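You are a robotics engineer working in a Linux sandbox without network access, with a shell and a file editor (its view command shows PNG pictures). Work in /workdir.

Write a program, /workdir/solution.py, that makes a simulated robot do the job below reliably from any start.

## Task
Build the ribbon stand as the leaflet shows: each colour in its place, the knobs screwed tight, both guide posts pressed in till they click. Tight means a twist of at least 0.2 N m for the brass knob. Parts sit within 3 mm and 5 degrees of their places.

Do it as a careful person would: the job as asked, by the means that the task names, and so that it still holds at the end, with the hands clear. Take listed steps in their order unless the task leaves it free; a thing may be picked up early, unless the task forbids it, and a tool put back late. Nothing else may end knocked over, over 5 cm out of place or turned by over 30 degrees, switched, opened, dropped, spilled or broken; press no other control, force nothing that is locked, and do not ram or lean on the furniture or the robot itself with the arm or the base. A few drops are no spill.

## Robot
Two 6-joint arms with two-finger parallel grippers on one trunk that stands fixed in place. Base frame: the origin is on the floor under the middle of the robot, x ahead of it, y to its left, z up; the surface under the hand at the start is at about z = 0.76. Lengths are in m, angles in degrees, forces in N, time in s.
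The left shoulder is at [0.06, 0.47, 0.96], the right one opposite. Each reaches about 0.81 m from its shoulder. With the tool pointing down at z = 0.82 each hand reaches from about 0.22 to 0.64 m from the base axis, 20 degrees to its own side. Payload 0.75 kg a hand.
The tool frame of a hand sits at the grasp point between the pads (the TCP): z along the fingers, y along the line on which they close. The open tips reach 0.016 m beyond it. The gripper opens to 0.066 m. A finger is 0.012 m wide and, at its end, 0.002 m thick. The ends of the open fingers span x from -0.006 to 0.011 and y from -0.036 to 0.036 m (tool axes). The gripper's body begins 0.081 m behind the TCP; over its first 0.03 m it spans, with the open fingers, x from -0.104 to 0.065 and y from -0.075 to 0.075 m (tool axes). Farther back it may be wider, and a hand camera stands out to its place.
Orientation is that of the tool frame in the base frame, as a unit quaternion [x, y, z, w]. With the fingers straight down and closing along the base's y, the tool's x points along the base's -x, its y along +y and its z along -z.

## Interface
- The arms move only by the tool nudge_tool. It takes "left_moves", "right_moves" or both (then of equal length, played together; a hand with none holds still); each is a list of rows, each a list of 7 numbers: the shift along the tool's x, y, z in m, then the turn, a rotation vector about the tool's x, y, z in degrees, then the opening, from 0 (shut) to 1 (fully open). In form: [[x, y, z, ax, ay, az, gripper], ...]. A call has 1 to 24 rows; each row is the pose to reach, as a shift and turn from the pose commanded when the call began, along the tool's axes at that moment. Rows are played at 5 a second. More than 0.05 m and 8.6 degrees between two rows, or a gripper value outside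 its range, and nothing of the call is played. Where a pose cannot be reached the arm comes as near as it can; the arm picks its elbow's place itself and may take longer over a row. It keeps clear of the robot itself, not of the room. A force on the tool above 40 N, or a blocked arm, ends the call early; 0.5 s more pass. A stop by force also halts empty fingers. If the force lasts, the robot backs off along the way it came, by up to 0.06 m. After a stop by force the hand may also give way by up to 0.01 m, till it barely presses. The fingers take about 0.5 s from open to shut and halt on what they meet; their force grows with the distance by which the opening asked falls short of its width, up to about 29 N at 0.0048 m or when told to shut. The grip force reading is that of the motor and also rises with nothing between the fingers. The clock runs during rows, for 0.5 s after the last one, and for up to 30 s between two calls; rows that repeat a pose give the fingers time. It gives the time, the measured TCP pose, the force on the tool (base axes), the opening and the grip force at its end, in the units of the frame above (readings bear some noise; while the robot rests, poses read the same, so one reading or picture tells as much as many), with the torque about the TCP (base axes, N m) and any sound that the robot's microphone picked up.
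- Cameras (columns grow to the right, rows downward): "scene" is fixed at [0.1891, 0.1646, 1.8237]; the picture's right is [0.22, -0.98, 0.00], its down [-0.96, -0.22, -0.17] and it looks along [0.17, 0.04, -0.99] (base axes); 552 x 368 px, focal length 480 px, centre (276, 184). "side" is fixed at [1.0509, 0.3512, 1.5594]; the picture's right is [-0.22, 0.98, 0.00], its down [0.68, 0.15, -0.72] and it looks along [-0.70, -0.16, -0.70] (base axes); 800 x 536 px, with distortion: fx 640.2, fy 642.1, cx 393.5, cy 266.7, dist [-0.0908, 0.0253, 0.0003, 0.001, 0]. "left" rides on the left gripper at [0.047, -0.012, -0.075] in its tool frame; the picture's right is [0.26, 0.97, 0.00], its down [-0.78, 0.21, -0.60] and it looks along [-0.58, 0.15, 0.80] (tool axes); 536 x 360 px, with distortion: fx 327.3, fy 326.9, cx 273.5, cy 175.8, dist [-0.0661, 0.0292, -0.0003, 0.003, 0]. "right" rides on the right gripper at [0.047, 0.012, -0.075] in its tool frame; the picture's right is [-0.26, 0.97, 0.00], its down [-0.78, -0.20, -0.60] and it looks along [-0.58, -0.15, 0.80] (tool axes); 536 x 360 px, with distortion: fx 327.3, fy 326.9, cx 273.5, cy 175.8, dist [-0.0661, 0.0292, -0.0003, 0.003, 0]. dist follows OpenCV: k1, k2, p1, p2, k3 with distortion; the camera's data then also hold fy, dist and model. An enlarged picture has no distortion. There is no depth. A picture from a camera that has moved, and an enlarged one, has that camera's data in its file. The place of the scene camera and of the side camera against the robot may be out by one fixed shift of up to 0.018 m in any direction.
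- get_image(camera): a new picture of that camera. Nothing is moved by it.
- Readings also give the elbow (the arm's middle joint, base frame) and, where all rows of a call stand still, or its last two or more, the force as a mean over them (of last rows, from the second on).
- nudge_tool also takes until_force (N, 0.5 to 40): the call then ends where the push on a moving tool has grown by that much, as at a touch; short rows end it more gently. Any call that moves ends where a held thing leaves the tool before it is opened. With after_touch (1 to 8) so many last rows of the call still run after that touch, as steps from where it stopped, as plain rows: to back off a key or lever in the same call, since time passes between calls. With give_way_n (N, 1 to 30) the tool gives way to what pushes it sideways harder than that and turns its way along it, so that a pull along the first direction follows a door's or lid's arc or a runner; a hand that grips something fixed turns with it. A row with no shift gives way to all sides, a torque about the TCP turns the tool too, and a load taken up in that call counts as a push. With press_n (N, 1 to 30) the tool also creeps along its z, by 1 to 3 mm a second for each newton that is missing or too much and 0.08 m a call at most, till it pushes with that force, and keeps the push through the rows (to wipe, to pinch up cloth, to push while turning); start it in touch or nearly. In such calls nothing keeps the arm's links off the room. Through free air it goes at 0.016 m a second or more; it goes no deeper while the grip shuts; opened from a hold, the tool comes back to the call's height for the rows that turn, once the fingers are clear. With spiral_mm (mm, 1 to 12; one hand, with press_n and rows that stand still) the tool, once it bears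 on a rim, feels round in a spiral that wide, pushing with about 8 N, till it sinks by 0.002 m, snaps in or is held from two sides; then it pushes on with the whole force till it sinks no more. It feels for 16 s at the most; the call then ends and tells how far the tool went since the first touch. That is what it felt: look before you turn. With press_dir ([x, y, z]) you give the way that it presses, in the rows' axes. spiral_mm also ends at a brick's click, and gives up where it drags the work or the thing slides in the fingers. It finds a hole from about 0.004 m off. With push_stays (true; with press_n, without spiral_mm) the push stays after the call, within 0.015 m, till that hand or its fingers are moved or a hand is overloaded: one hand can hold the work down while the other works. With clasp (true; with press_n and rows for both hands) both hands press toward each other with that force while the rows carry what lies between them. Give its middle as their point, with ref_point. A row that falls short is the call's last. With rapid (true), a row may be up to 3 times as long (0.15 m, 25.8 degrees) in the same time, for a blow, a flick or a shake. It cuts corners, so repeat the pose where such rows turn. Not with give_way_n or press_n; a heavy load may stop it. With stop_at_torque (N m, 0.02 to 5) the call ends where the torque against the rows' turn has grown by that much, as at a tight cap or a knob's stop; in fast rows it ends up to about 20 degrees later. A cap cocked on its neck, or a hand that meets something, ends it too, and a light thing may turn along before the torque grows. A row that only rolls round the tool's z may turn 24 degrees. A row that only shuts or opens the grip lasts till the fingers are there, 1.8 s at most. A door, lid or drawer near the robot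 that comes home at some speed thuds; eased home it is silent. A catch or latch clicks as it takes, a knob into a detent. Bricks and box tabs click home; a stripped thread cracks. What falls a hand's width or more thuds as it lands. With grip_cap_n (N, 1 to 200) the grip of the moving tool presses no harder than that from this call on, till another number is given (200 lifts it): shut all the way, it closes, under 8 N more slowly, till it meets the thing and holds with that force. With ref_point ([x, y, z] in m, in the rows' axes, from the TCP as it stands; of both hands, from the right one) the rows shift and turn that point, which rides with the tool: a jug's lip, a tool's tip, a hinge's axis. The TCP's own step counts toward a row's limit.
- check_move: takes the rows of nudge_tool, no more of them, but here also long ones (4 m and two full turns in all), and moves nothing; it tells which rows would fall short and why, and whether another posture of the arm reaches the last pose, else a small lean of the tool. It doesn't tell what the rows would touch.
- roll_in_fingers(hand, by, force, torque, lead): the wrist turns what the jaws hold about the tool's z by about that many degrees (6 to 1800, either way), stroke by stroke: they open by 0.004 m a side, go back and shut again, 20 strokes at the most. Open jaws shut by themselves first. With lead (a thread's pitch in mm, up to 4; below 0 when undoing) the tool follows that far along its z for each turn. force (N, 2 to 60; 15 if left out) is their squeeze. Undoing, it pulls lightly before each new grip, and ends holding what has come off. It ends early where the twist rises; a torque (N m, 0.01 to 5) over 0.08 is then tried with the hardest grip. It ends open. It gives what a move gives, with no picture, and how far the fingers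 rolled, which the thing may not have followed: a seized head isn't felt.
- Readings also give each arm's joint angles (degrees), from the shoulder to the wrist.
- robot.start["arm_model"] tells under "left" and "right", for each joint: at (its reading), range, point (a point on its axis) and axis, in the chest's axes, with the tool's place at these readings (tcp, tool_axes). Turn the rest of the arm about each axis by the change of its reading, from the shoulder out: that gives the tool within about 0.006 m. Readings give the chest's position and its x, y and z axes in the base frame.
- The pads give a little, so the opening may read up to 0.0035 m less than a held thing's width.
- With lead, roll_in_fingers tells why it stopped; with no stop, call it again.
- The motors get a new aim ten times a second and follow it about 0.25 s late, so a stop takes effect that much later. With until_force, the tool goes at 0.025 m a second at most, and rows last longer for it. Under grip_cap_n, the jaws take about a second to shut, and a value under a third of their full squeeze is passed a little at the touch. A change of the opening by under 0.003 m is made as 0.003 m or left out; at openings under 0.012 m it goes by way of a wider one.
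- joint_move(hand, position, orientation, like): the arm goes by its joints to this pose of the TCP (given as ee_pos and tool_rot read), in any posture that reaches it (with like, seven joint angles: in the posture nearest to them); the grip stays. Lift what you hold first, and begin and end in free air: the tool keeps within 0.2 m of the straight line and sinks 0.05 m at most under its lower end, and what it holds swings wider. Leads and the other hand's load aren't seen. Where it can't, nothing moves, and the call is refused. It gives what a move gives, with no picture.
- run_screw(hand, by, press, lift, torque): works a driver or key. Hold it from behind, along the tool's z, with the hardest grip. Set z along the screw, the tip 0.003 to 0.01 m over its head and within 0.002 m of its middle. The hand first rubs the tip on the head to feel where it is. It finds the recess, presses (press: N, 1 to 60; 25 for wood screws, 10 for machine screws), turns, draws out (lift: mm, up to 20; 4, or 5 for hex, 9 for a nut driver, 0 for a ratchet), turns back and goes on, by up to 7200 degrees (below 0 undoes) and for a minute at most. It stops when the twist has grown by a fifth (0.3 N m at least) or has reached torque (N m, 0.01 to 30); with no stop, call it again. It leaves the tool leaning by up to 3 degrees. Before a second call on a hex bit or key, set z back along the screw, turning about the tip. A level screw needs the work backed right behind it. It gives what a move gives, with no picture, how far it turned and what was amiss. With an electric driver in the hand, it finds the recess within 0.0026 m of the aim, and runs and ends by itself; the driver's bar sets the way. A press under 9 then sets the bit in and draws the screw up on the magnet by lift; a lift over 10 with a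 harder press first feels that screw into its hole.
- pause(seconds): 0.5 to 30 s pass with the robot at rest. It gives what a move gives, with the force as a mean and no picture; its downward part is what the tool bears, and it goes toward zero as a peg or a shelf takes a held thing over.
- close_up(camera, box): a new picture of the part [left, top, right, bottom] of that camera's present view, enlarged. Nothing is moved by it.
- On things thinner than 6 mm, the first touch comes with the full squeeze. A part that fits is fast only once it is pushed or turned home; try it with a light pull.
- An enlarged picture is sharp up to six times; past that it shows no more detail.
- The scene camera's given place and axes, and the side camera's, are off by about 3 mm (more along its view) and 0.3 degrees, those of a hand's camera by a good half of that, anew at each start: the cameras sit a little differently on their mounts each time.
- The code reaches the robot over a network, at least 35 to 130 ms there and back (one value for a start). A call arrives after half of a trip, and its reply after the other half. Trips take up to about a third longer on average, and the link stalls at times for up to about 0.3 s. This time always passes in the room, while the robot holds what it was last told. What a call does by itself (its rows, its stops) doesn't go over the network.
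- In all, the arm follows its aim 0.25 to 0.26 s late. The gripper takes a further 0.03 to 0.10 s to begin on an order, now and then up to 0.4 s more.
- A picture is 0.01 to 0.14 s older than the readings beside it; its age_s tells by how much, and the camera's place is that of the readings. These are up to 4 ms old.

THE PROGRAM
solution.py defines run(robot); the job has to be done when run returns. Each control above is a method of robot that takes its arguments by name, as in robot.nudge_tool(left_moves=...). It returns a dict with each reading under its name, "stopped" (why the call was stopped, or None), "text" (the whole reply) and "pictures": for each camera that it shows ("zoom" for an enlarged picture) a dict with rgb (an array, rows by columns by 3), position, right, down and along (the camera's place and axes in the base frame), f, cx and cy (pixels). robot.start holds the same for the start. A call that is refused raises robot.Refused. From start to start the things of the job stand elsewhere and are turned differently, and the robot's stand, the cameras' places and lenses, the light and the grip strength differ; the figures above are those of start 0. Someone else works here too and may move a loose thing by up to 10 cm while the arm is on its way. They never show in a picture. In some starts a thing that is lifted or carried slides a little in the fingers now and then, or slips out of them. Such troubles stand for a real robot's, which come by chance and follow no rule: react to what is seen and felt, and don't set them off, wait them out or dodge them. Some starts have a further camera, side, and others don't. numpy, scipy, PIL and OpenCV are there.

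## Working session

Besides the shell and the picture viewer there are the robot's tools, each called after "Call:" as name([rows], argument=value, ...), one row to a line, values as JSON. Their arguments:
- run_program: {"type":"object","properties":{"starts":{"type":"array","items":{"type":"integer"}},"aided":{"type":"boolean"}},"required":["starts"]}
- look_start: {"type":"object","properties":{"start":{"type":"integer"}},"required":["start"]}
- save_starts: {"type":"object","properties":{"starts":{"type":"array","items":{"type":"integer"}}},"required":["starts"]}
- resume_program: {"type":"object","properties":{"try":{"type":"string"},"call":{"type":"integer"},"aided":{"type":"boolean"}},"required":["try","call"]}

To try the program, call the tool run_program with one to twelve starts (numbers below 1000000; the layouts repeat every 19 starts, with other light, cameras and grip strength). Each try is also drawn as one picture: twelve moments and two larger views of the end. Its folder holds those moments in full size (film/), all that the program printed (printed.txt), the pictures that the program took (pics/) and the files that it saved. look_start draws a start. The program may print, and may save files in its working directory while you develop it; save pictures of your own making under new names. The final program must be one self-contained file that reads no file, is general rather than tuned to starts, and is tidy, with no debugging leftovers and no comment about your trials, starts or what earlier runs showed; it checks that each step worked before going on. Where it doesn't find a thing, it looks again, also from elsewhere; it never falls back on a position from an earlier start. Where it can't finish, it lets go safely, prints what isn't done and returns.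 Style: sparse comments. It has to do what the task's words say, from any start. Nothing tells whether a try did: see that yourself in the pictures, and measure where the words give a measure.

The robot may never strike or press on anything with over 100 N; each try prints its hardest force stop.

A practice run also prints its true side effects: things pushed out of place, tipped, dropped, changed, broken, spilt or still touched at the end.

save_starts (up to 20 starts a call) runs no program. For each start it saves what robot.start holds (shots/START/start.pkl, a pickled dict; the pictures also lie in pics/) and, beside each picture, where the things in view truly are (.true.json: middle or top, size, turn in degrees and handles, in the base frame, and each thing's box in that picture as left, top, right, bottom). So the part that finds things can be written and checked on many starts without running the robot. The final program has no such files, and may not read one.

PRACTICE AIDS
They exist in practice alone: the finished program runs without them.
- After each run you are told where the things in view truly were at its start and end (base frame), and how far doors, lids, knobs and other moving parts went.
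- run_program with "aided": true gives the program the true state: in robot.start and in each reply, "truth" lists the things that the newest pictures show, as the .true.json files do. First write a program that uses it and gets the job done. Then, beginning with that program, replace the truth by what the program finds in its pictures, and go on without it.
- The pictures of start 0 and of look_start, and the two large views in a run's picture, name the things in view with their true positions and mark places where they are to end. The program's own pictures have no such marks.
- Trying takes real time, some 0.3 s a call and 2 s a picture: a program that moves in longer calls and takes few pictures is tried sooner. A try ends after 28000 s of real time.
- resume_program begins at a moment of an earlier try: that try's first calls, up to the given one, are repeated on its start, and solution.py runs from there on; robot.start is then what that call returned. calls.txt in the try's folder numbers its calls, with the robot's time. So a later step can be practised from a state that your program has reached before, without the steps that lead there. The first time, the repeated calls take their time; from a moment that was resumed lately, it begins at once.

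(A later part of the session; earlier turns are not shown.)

View /workdir/work/a.png

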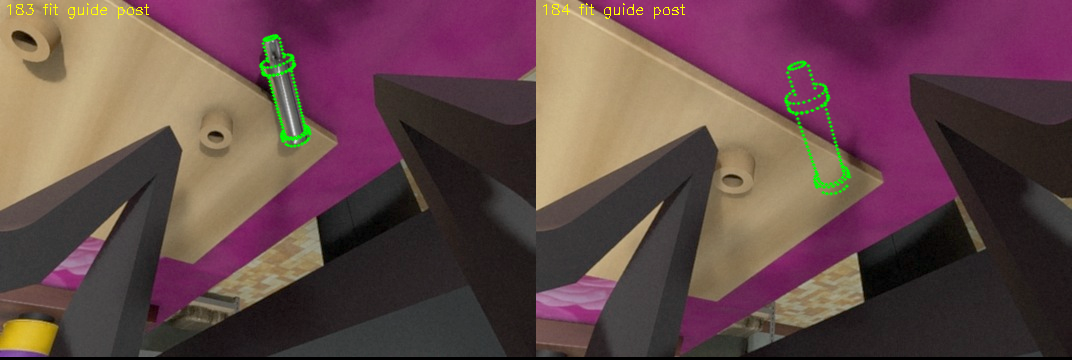

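```bash
cd /workdir; ls; wc -l src/*.py; grep -n "#dev" src/*.py | wc -l; cat work/mk.sh
```

```text
pics
runs
shots
solution.py
src
start0
work
   537 src/a_core.py
   131 src/b_calib.py
   215 src/c_model.py
   213 src/d_find.py
   168 src/e_plan.py
   845 src/f_job.py
  2109 total
39
cd /workdir; cat src/*.py work/devlog.py $1 > solution.py; python -m pyflakes solution.py 2>/dev/null | grep -v "imported but unused" | head
```

```bash
cd /workdir; cat src/a_core.py src/b_calib.py
```

```text
"""Builds the ribbon stand: spacer rings, wide reels, narrow reels, top bar, knobs, guide posts."""
import contextlib
import copy
import functools
import itertools

import cv2
import numpy as np
from scipy.spatial import ConvexHull, cKDTree
from scipy.spatial.distance import cdist

TABLE = 0.76
WORK_AREA = (0.2, 0.74, -0.38, 0.94)
UP = np.array([0.0, 0.0, 1.0])
SHOULDER_JOINT = 1
FINGER = ((17, (-2, 11), 4), (-35, (-26, 22), 22), (-50, (-28, 30), 30))


class Trouble(Exception):
    """A step that did not work."""


# ---------------------------------------------------------------- geometry

def unit(v):
    v = np.asarray(v, float)
    return v / np.maximum(np.linalg.norm(v, axis=-1, keepdims=True), 1e-12)


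def rot(vector):
    return cv2.Rodrigues(np.asarray(vector, float))[0]


def rotvec(R):
    axis = np.array([R[2, 1] - R[1, 2], R[0, 2] - R[2, 0], R[1, 0] - R[0, 1]]) / 2
    sin, cos = np.linalg.norm(axis), (np.trace(R) - 1) / 2
    if cos < -0.99:
        return cv2.Rodrigues(np.ascontiguousarray(R))[0].ravel()
    return axis * (np.arctan2(sin, cos) / max(sin, 1e-12))


def turn(axis, degrees):
    return rot(unit(axis) * np.radians(degrees))


def angle(a, b):
    return float(np.degrees(np.arccos(np.clip(unit(a) @ unit(b), -1, 1))))


def swing(a, b):
    """The shortest rotation that takes direction a to b."""
    axis = np.cross(a, b)
    if np.linalg.norm(axis) < 1e-9:
        axis = np.cross(a, [0.3, 0.5, 0.8])
    return turn(axis, angle(a, b))


def heading(degrees):
    return np.array([np.cos(np.radians(degrees)), np.sin(np.radians(degrees)), 0.0])


def bearing(v):
    return float(np.degrees(np.arctan2(v[1], v[0])))


def wrap(degrees, period=360):
    return (degrees + period / 2) % period - period / 2


def pose(R=None, p=(0, 0, 0)):
    T = np.eye(4)
    T[:3, :3] = np.eye(3) if R is None else R
    T[:3, 3] = p
    return T


def inverse(T):
    return pose(T[:3, :3].T, -T[:3, :3].T @ T[:3, 3])


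def apply(T, points):
    return np.asarray(points, float) @ T[:3, :3].T + T[:3, 3]


def shifted(T, shift):
    return pose(T[:3, :3], T[:3, 3] + shift)


def raised(T, height):
    return shifted(T, UP * height)


def blend(A, B, s):
    R = rot(s * rotvec(B[:3, :3] @ A[:3, :3].T)) @ A[:3, :3]
    return pose(R, A[:3, 3] + s * (B[:3, 3] - A[:3, 3]))


def gap(A, B):
    return np.linalg.norm(A[:3, 3] - B[:3, 3]), np.degrees(np.linalg.norm(rotvec(B[:3, :3] @ A[:3, :3].T)))


def squared(R):
    u, _, vt = np.linalg.svd(np.asarray(R, float))
    return u @ vt


def hand_rotation(yaw, lean=0.0, towards=None):
    """Fingers down, the camera looking along yaw, then the fingertips swung towards a bearing."""
    towards = yaw if towards is None else towards
    return turn(heading(towards - 90), lean) @ turn(UP, yaw) @ np.diag([-1.0, 1.0, -1.0])


# ---------------------------------------------------------------- pictures

class Picture:
    """A picture with its camera; T is the camera's pose, with axes right, down and along."""

    def __init__(self, data):
        self.rgb = np.ascontiguousarray(data["rgb"])
        self.given = pose(squared(np.array([data["right"], data["down"], data["along"]]).T), data["position"])
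        self.T = self.given
        self.f = float(data["f"])
        self.centre = np.array([data["cx"], data["cy"]], float) - 0.5
        self.arm = self.joints = self.opening = None
        self.other_hands = []

    def gain_against(self, other):
        """The factors that give this picture the exposure and colour cast of another one."""
        pixels = np.stack(np.meshgrid(*(np.linspace(3, n - 4, 60) for n in self.size)), -1)
        there = other.project(self.on_level(pixels, TABLE))
        both = other.shows(there) & (self.sample(pixels, self.hidden) == 0) & (other.sample(there, other.hidden) == 0)
        return np.median(((other.sample(there) + 1.0) / (self.sample(pixels) + 1.0))[both], 0) if both.any() else 1

    def smooth(self):
        return cv2.GaussianBlur(self.rgb.astype(np.float32), (0, 0), 0.7)

    def fingers(self, margin):
        """The corners of each finger in view."""
        hands = [(self.arm.forward(self.joints + self.arm.offset), self.opening)] if self.arm else []
        return [apply(tool, np.array([(x, side * (500 * opening + y), z) for z, xs, outer in FINGER
                                      for x in xs for y in (-margin, outer)]) / 1000)
                for tool, opening in hands + self.other_hands for side in (-1, 1)]

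    def hidden(self):
        """The pixels that show the fingers, or nothing."""
        mask = cv2.dilate(np.uint8(~self.rgb.any(-1)), np.ones((5, 5)))
        for corners in self.fingers(1.5):
            cv2.fillConvexPoly(mask, cv2.convexHull(self.project(corners).astype(np.int32)), 1)
        return mask * np.uint8(255)

    def finger_faces(self):
        return [ConvexHull(corners).equations for corners in self.fingers(0)]

    def screened(self, points):
        """Whether a finger lies between the eye and each point."""
        result = np.zeros(len(points), bool)
        for faces in self.finger_faces:
            start, end = (ends @ faces[:, :3].T + faces[:, 3] for ends in (points, self.eye))
            share = start / (start - end + 1e-12)
            result |= np.where(start > end, share, 0).max(1) < np.where(start > end, 1, share).min(1)
        return result

    @property
    def eye(self):
        return self.T[:3, 3]

    @property
    def size(self):
        return np.array(self.rgb.shape[1::-1])

    def project(self, points):
        local = (np.asarray(points, float) - self.eye) @ self.T[:3, :3]
        return self.f * local[..., :2] / np.maximum(local[..., 2:], 1e-4) + self.centre

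    def local_rays(self, pixels):
        xy = (np.asarray(pixels, float) - self.centre) / self.f
        return np.concatenate([xy, np.ones_like(xy[..., :1])], -1)

    def on_level(self, pixels, z):
        rays = self.local_rays(pixels) @ self.T[:3, :3].T
        return self.eye + rays * (z - self.eye[2]) / np.minimum(rays[..., 2:], -0.05)

    def shows(self, pixels, margin=0):
        return ((pixels >= margin) & (pixels <= self.size - 1 - margin)).all(-1)

    def sample(self, pixels, image=None):
        pixels = np.asarray(pixels, np.float32)
        return cv2.remap(self.rgb if image is None else image, pixels[..., 0], pixels[..., 1], cv2.INTER_LINEAR)


class Plan:
    """A picture redrawn as seen from straight above, true to scale at one height."""

    def __init__(self, picture, z, area, step):
        self.z, self.step = z, step
        self.origin = np.array([area[0], area[2]])
        x, y = np.meshgrid(np.arange(area[0], area[1], step), np.arange(area[2], area[3], step))
        self.points = np.stack([x, y, np.full_like(x, z)], -1)
        self.pixels = picture.project(self.points)
        self.rgb = picture.sample(self.pixels)
        self.valid = picture.shows(self.pixels) & self.rgb.any(-1)

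    def place(self, pixels):
        xy = self.origin + self.step * np.asarray(pixels, float)
        return np.concatenate([xy, np.full_like(xy[..., :1], self.z)], -1)


# ---------------------------------------------------------------- arms

class Arm:
    """One arm. Poses and joint angles are the true ones, that is the readings plus the calibration."""
    JOINTS = [0, 1, 3, 4, 5, 6]
    FULL = 0.066
    STIFFNESS = np.array([3, 4.6, 4, 0.6, 0.65, 0.17])  # N m a degree

    def __init__(self, robot, name):
        self.robot, self.name = robot, name
        model = robot.start["arm_model"][name]
        chest = np.array(robot.start["chest position"])
        self.points = np.array(model["point"])[self.JOINTS] + chest
        self.axes = unit(np.array(model["axis"])[self.JOINTS])
        self.at = np.array(model["at"])[self.JOINTS]
        self.limits = np.array(model["range"])[self.JOINTS]
        self.tool = pose(squared(np.array(model["tool_axes"]).T), np.array(model["tcp"]) + chest)
        self.shoulder = self.points[1]
        self.side = 1 if name == "left" else -1
        self.hand = np.sign(self.axes[5] @ self.tool[:3, 2])
        self.camera = pose(turn(UP, 90 - 15 * self.side) @ turn([1, 0, 0], -36.6), [0.0472, -0.0125 * self.side, -0.0754])
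        self.offset, self.shift, self.mount = np.zeros(6), np.zeros(3), np.eye(4)
        # How far each joint rests from its command after a move down and after a move up its scale.
        self.lag = np.array([[0.22, 2.2, 0.75, 0.3, 0.25, 0.3], [-0.22, 0.3, 0.05, -0.3, -0.25, -0.3]])
        self.command, self.way = None, np.zeros(6)
        self.opening = self.FULL
        self.sounds = ""
        self.read(robot.start)

    def chain(self, q):
        T, origins, axes = np.eye(4), [], []
        for point, axis, change in zip(self.points, self.axes, np.radians(q - self.at)):
            origins.append(T[:3, :3] @ point + T[:3, 3])
            axes.append(T[:3, :3] @ axis)
            R = rot(axis * change)
            T = T @ pose(R, point - R @ point)
        T = T @ self.tool
        return T, np.vstack([np.cross(axes, T[:3, 3] - origins).T, np.array(axes).T])

    def forward(self, q):
        return shifted(self.chain(q)[0], self.shift)

    def converge(self, T, q):
        for _ in range(40):
            now, jacobian = self.chain(q)
            error = np.r_[T[:3, 3] - now[:3, 3], rotvec(T[:3, :3] @ now[:3, :3].T)]
            if np.abs(error).max() < 1e-6:
                return q
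            step = np.linalg.solve(jacobian.T @ jacobian + 1e-7 * np.eye(6), jacobian.T @ error)
            q = q + np.degrees(step) * min(1, 0.4 / np.abs(step).max())
        return None

    def stretch(self, T):
        """The wrist's distance from the shoulder, as a share of the most that it can be."""
        wrist = apply(T @ inverse(self.tool), self.points[4])
        length = np.linalg.norm(np.diff(self.points[[1, 2, 4]], axis=0), axis=1).sum()
        return np.linalg.norm(wrist - self.shoulder) / length

    def solve(self, T, seed=None):
        """Joint angles for a pose, or None where it is out of reach."""
        if self.stretch(T) > 0.997:
            return None
        fresh = seed is None
        if fresh:
            way = bearing(T[:3, 3] - 0.2 * T[:3, 2] - self.shoulder)
            sense = np.sign(self.axes[0, 2])
            upright = swing(T[:3, 2], -UP) @ T[:3, :3]
            seed = np.array([sense * way, 10, 90, 0, 80 - 45 * T[:3, 2] @ heading(way),
                             sense * wrap(way - bearing(-upright[:, 0]))])
        q = self.converge(shifted(T, -self.shift), seed)
        if q is None:
            return None
        if fresh:
            q[5] = wrap(q[5])
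        read = q - self.offset
        inside = (read > self.limits[:, 0] + 4).all() and (read < self.limits[:, 1] - 4).all()
        return q if inside and q[2] > 18 else None

    def read(self, reply):
        x, y, z, w = unit(reply[self.name + "_tool_rot"])
        R = rot(unit([x, y, z]) * 2 * np.arctan2(np.linalg.norm([x, y, z]), w))
        rough = np.array(reply[self.name + "_joint angles"])[self.JOINTS]
        self.given = pose(R, reply[self.name + "_ee_pos"])
        jacobian = self.chain(rough)[1]
        now = self.chain(rough)[0]
        error = np.r_[self.given[:3, 3] - now[:3, 3], rotvec(R @ now[:3, :3].T)]
        weight = np.r_[[1e4] * 3, [1e3] * 3]
        rows = np.vstack([jacobian * weight[:, None], 500 * np.eye(6)])
        self.reading = rough + np.degrees(np.linalg.lstsq(rows, np.r_[error * weight, np.zeros(6)], rcond=None)[0])
        self.width = reply[self.name + "_width"]
        self.force = np.array(reply[self.name + "_contact_force"])
        self.sounds += str(reply.get("heard") or "")
        self.reply = reply
        return reply

    @property
    def q(self):
        return self.reading + self.offset

    @property
    def T(self):
        return self.forward(self.q)

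    def wait(self, seconds=0.5):
        return self.read(self.robot.pause(seconds=seconds))

    def synchronise(self):
        """Sets the command anew where the arm stands, after a call that has changed it by itself."""
        command = self.reading - self.lag.mean(0)
        T = self.chain(command)[0]
        vector = rotvec(T[:3, :3])
        half = np.linalg.norm(vector) / 2
        with contextlib.suppress(self.robot.Refused):
            self.read(self.robot.joint_move(
                hand=self.name, position=T[:3, 3].tolist(), like=np.insert(command, 2, 0).tolist(),
                orientation=np.r_[unit(vector) * np.sin(half), np.cos(half)].tolist()))
        self.command, self.way = command, np.zeros(6)

    def play(self, commands):
        """Sends joint commands as rows, split where a step would be too long."""
        dense, last = [], self.command
        for command in commands:
            for count in itertools.count(int(np.abs(command - last).max() / 10) + 1):
                steps = np.linspace(last, command, count + 1)
                poses = [self.chain(q)[0] for q in steps]
                if (np.array([gap(A, B) for A, B in zip(poses, poses[1:])]) < [0.045, 8]).all():
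                    break
            dense += list(steps[1:])
            last = command
        for first in range(0, len(dense), 24):
            part = dense[first:first + 24]
            back = inverse(self.chain(self.command)[0])
            rows = [[*D[:3, 3], *np.degrees(rotvec(D[:3, :3])), self.opening / self.FULL]
                    for D in (back @ self.chain(command)[0] for command in part)]
            reply = self.read(self.robot.nudge_tool(**{self.name + "_moves": np.round(rows, 7).tolist()}))
            self.command = part[-1].copy()
            played(self)  #dev
            if reply["stopped"] or "out of reach" in reply["text"]:
                self.command = None
                raise Trouble("the %s arm fell short: %s" % (self.name, reply["stopped"] or "out of reach"))

    def follow(self, path, learn=True):
        """Goes through true joint angles, taking up each joint's friction ahead of its way."""
        if self.command is None:
            self.synchronise()
        here, commands = self.q, []
        ahead = self.command - self.reading
        travel = np.zeros(6)
        for q in path:
            step = q - here
            moving = np.abs(step) > 0.025
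            travel = np.where(moving, np.where(step * travel > 0, travel, 0) + step, travel)
            ahead = np.where(moving, -np.where(step > 0, self.lag[1], self.lag[0]), ahead)
            commands.append(q - self.offset + ahead)
            here = np.where(moving, q, here)
        self.way = np.where(travel != 0, np.sign(travel), self.way)
        self.play(commands + commands[-1:])
        if learn:
            for j in np.nonzero(np.abs(travel) > 0.6)[0]:
                side = int(travel[j] > 0)
                change = np.clip(self.reading[j] - self.command[j] - self.lag[side, j], -1, 1)
                self.lag[side, j] += 0.7 * change
                self.lag[1 - side, j] += 0.3 * change * (j == SHOULDER_JOINT)
                learned(self, j, side, travel[j])  #dev

    def trim(self, step):
        """Turns joints by small angles; one that turns back first crosses its slack."""
        moving = np.abs(step) > 0.03
        back = moving & (step * self.way <= 0)
        slack = -np.where(step > 0, self.lag[1], self.lag[0]) - (self.command - self.reading)
        command = self.relaxed(~moving & (np.arange(6) < 3)) + step * moving + 0.75 * slack * back
        self.way = np.where(moving, np.sign(step), self.way)
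        self.play([command] * 2)

    def relaxed(self, joints=True):
        """The command with these joints in the middle of their slack, so that they do not creep on."""
        loaded = joints & (self.way != 0)
        self.way[loaded] = 0
        return np.where(loaded, self.reading - self.lag.mean(0), self.command)

    def relax(self):
        if self.command is None:
            self.synchronise()
        if self.way.any():
            self.play([self.relaxed()])

    def slopes(self, point):
        """How far a point of the tool moves for a degree of each joint."""
        now, jacobian = self.chain(self.q)
        return np.radians(jacobian[:3] + np.cross(jacobian[3:].T, now[:3, :3] @ point).T)

    def arc(self, point):
        """The way that a point of the tool goes for each unit that the shoulder alone raises it."""
        slope = self.slopes(point)[:, SHOULDER_JOINT]
        return slope / slope[2]

    def settle(self, T, point, tolerance=0.00045, twist=2.0):
        """Trims the wrist, which steps finest, till the shoulder can lower a point to where a pose has it."""
        for attempt in range(12):
            now = self.T
            miss = apply(T, point) - apply(now, point)
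            error = (miss - self.arc(point) * miss[2])[:2]
            askew = np.degrees(rotvec(T[:3, :3] @ now[:3, :3].T) @ now[:3, 2])
            ease = 1 + attempt / 9
            if np.linalg.norm(error) < tolerance * ease and abs(askew) < twist * ease:
                break
            if np.linalg.norm(error) > 0.005:
                self.go(shifted(T, -self.arc(point) * miss[2]), learn=False)
                continue
            rows = np.vstack([self.slopes(point)[:2], 0.002 * now[:3, 2] @ self.chain(self.q)[1][3:], 5e-5 * np.eye(6)])
            wanted = np.r_[error * (np.abs(error) > tolerance / 3), 0.002 * askew, np.zeros(6)]
            step = np.linalg.lstsq(rows[:, 3:], wanted, rcond=None)[0]
            step[2] *= abs(step[2]) > 0.7 * twist
            self.trim(np.r_[0, 0, 0, step])
        log("    settled", attempt, 1000 * error, "above %.1f askew %.2f" % (-1000 * miss[2], askew))  #dev

    def sink(self, point, height):
        """Lowers a point by the shoulder alone, to a height or till it bears; returns how far it stays above."""
        j = SHOULDER_JOINT
        command = self.relaxed(np.arange(6) != j)
        command[j], self.way[j] = self.reading[j] - self.lag[1, j], 1
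        for attempt in range(8):
            above = apply(self.T, point)[2] - height
            beyond = command[j] - self.reading[j] + self.lag[1, j]
            if above < 0.001 or (beyond > 0.5 and self.force[2] > 8) or beyond > 2:
                break
            command[j] += np.clip(above / -self.slopes(point)[2, j], 0.25, 0.5 if attempt else 2.5)
            self.play([command.copy()] * 2)
        log("    sunk", attempt, "above %.1f beyond %.2f" % (1000 * above, beyond), self.force)  #dev
        return apply(self.T, point)[2] - height

    def land(self, T, point, beyond=0.0, **precision):
        """Lines a point up a little above where a pose has it, then lowers it there, or some way beyond."""
        self.go(shifted(T, 0.005 * self.arc(point)), 0.007)
        self.settle(T, point, **precision)
        return self.sink(point, apply(T, point)[2] - beyond) - beyond

    def push(self, point, force):
        """Presses a point of the tool straight down, ever harder, up to a force or till something snaps in."""
        j, command = SHOULDER_JOINT, self.command.copy()
        command[j] = max(command[j], self.reading[j] - self.lag[1, j])
        for _ in range(int(force / 2.5)):
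            command = command - 3 * np.degrees(self.slopes(point)[2]) / self.STIFFNESS
            self.play([command] * 2)
            log("    push", self.force, 1000 * apply(self.T, point), self.sounds)  #dev
            if self.clicked or self.force[2] > force or np.linalg.norm(self.force) > 33:
                break
        self.way[:] = 1

    @property
    def clicked(self):
        return "snap" in self.sounds or "click" in self.sounds

    def carry(self, point, place, learn=True):
        """Takes a point of the tool to a place without turning the tool."""
        self.go(shifted(self.T, place - apply(self.T, point)), 0.01, learn)
        return apply(self.T, point) - place

    def line(self, T, step=0.02, start=None, seed=None):
        """Joint angles along the straight way to a pose, or None."""
        start, q = (self.T, self.q) if start is None else (start, seed)
        distance, degrees = gap(start, T)
        count = int(max(distance / step, degrees / 6)) + 1
        path = []
        for k in range(count):
            q = self.solve(blend(start, T, (k + 1) / count), q)
            if q is None:
                return None
            path.append(q)
        return path

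    def go(self, T, step=0.02, learn=True):
        path = self.line(T, step)
        if path is None:
            raise Trouble("a pose is out of reach")
        self.follow(path, learn)

    def shift_along(self, way):
        """Goes straight along a way, or as much of it as the arm reaches."""
        for share in (1, 0.8, 0.6, 0.4, 0.2):
            path = self.line(shifted(self.T, share * way), 0.01)
            if path:
                return self.follow(path)

    def rise(self, height):
        self.shift_along(UP * height)

    def back_off(self, distance):
        self.shift_along(-distance * self.T[:3, 2])

    def grip(self, opening):
        self.relax()
        self.opening = float(np.clip(opening, 0, self.FULL))
        self.play([self.command] * 3)

    @property
    def rolled(self):
        return self.reading[5] * self.hand

    @property
    def twist(self):
        """The torque that resists a forward roll."""
        return -float(np.array(self.reply[self.name + "_ft_torque"]) @ self.T[:3, 2])

    def roll(self, degrees, step=23.5, **options):
        """Turns the last joint alone, about the tool's z; tells whether the torque stopped it."""
        turns = np.linspace(0, degrees, int(abs(degrees) / step) + 2)[1:]
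        rows = [[0, 0, 0, 0, 0, float(a), self.opening / self.FULL] for a in turns]
        stopped = self.read(self.robot.nudge_tool(**{self.name + "_moves": rows}, **options))["stopped"]
        self.command[5] += degrees * self.hand
        self.way[5] = np.sign(degrees) * self.hand
        if stopped:
            self.command, self.way = self.reading.copy(), np.ones(6)
            if "torque" not in stopped:
                raise Trouble("the %s arm was stopped: %s" % (self.name, stopped))
        return bool(stopped)

    def camera_pose(self, picture):
        return self.forward(picture.joints + self.offset) @ self.camera @ self.mount

    def look(self):
        self.wait()
        width, height = self.robot.start["pictures"][self.name]["rgb"].shape[1::-1]
        picture = Picture(self.robot.close_up(camera=self.name, box=[0, 0, width, height])["pictures"]["zoom"])
        picture.arm, picture.joints, picture.opening = self, self.reading, self.width
        picture.T = self.camera_pose(picture)
        return picture


# ---------------------------------------------------------------- overhead camera and calibration

class Overhead:
    def __init__(self, robot):
        self.robot = robot
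        self.whole = Picture(robot.start["pictures"]["scene"])
        self.T = self.whole.given

    def enlarge(self, box):
        picture = Picture(self.robot.close_up(camera="scene", box=[int(v) for v in box])["pictures"]["zoom"])
        picture.T = self.T
        return picture

    def look(self, point, zoom=6):
        self.whole.T = self.T
        half = self.whole.size / zoom / 2
        middle = np.clip(self.whole.project(point), half, self.whole.size - half)
        return self.enlarge(np.r_[np.round(middle - half), np.round(middle + half)])

    def survey(self, zoom=4):
        """The work area in one large picture, joined from enlarged ones."""
        self.whole = Picture(self.robot.get_image(camera="scene")["pictures"]["scene"])
        self.whole.T = self.T
        spots = Plan(self.whole, TABLE, WORK_AREA, 0.02).pixels.reshape(-1, 2)
        size = self.whole.size
        joined = Picture(self.robot.start["pictures"]["scene"])
        joined.T, joined.f, joined.centre = self.T, joined.f * zoom, (joined.centre + 0.5) * zoom - 0.5
        joined.rgb = np.zeros((size[1] * zoom, size[0] * zoom, 3), np.uint8)
        for column, row in itertools.product(range(zoom), repeat=2):
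            low, high = size * [column, row] // zoom, size * [column + 1, row + 1] // zoom
            if not ((spots > low - 3) & (spots < high + 3)).all(1).any():
                continue
            tile = self.enlarge(np.r_[low, high])
            pixels = np.stack(np.meshgrid(*(np.arange(a * zoom, b * zoom) for a, b in zip(low, high))), -1)
            source = np.clip((pixels - joined.centre) * tile.f / joined.f + tile.centre, 0, tile.size - 1)
            joined.rgb[low[1] * zoom:high[1] * zoom, low[0] * zoom:high[0] * zoom] = np.clip(
                tile.sample(source) * tile.gain_against(self.whole), 1, 255)
        return joined


def landmarks(picture):
    """Spots of texture on the table: their pixels, rough places and descriptors."""
    area = np.array(WORK_AREA) + [0.02, 0.05, 0, 0]
    if picture.arm:
        area = np.clip(np.repeat(picture.eye[:2], 2) + [-0.42, 0.42, -0.42, 0.42], area[[0, 0, 2, 2]], area[[1, 1, 3, 3]])
    plan = Plan(picture, TABLE, area, 0.0007)
    valid = plan.valid & ((plan.points - picture.eye) @ picture.T[:3, 2] > 0.05)
    valid &= picture.sample(plan.pixels, picture.hidden) == 0
    grey = np.log(cv2.cvtColor(plan.rgb, cv2.COLOR_RGB2GRAY).astype(np.float32) + 15)
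    weight = valid.astype(np.float32)
    grey -= cv2.GaussianBlur(grey * weight, (0, 0), 20) / (cv2.GaussianBlur(weight, (0, 0), 20) + 1e-6)
    grey = np.clip(128 + 260 * grey * weight, 0, 255).astype(np.uint8)
    sift = cv2.SIFT_create(nfeatures=3000 if picture.arm else 12000, contrastThreshold=0.012)
    spots, descriptors = sift.detectAndCompute(grey, cv2.erode(valid.astype(np.uint8), np.ones((13, 13))))
    if not spots:
        return np.zeros((0, 2)), np.zeros((0, 3)), np.zeros((0, 128), np.float32)
    places = plan.place([spot.pt for spot in spots])
    return picture.project(places), places, np.sqrt(descriptors / descriptors.sum(1, keepdims=True))


def common_landmarks(a, b):
    a, b = ([part[cKDTree(other[1]).query(one[1], distance_upper_bound=0.11)[0] < 1] for part in one]
            for one, other in ((a, b), (b, a)))
    if min(len(a[0]), len(b[0])) < 20:
        return None
    likeness = (a[2] @ b[2].T) * (cdist(a[1], b[1], "sqeuclidean") < 0.11 ** 2)
    rows, best = np.arange(len(likeness)), likeness.argmax(1)
    first, mutual = likeness[rows, best], likeness.argmax(0)[best] == rows
    likeness[rows, best] = 0
    good = np.nonzero(mutual & (first > 0.85) & (1 - first < 0.64 * (1 - likeness.max(1))))[0]
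    if len(good) < 14:
        return None
    H, inliers = cv2.findHomography(a[1][good, :2] * 1000, b[1][best[good], :2] * 1000, cv2.RANSAC, 4.0)
    if H is None or inliers.sum() < 14:
        return None
    good = np.random.default_rng(0).permutation(good[inliers.ravel() > 0])[:80]
    return a[0][good], b[0][best[good]]


def calibrate(arms, overhead, pictures):
    """Finds joint offsets and camera mounts such that all pictures agree on the table's texture."""
    found = [landmarks(picture) for picture in pictures]
    first, second, rays_a, rays_b = [], [], [], []
    for i, j in itertools.combinations(range(len(pictures)), 2):
        common = common_landmarks(found[i], found[j])
        if common:
            first += [i] * len(common[0])
            second += [j] * len(common[0])
            rays_a.append(pictures[i].local_rays(common[0]))
            rays_b.append(pictures[j].local_rays(common[1]))
    for arm in arms:
        if sum(pictures[i].arm is arm for i in set(first + second)) < 6:
            raise Trouble("too few pictures of the %s hand match" % arm.name)
    rays_a, rays_b = np.vstack(rays_a), np.vstack(rays_b)

    def adopt(x):
        for arm, y in zip(arms, x[:30].reshape(2, 15)):
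            arm.offset, arm.mount, arm.shift = y[:6], pose(rot(np.radians(y[9:12])), y[6:9] / 1000), y[12:] / 1000
        given = overhead.whole.given
        overhead.T = pose(rot(np.radians(x[33:36])) @ given[:3, :3], given[:3, 3] + x[30:33] / 1000)
        for picture in pictures:
            picture.T = picture.arm.camera_pose(picture) if picture.arm else overhead.T
        return np.array([picture.T for picture in pictures])

    def misfit(x):
        poses, hits, slopes = adopt(x), [], []
        for index, rays in ((first, rays_a), (second, rays_b)):
            way = np.einsum("nij,nj->ni", poses[index, :3, :3], rays)
            slopes.append(way[:, :2] / way[:, 2:])
            hits.append(poses[index, :2, 3] + slopes[-1] * (TABLE + x[36] / 1000 - poses[index, 2, 3:]))
        miss, parallax = 1000 * (hits[0] - hits[1]), unit(slopes[0] - slopes[1])
        return np.r_[miss[:, 0] * parallax[:, 1] - miss[:, 1] * parallax[:, 0], (miss * parallax).sum(1)]

    per_arm = np.r_[1, 1, 1, 3, 3, 3, 2, 2, 3, [0.2] * 3, [0.3] * 3]
    spread = np.r_[per_arm, per_arm, [12] * 3, [0.3] * 3, 3]
    x, count = np.zeros(37), len(first)
    for scale in (30, 20, 10, 5, 3, 2, 1, 1, 0.6, 0.6, 0.6, 0.6, 0.6, 0.6):
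        r = misfit(x)
        slope = np.array([(misfit(x + d) - r) / 0.01 for d in 0.01 * np.eye(37)]).T
        weight = 1 / (1 + (r / scale) ** 2) ** 2
        weight[count:] *= weight[:count]
        weight *= 0.2 / scale ** 2
        x = x - np.linalg.solve(slope.T @ (slope * weight[:, None]) + np.diag(spread ** -2),
                                slope.T @ (weight * r) + x / spread ** 2)
    error = np.median(np.abs(misfit(x)[:count]))
    log("calibration", count, round(error, 2), x)  #dev
    if error > 1.2:
        raise Trouble("the pictures do not agree")
    return TABLE + x[36] / 1000
```

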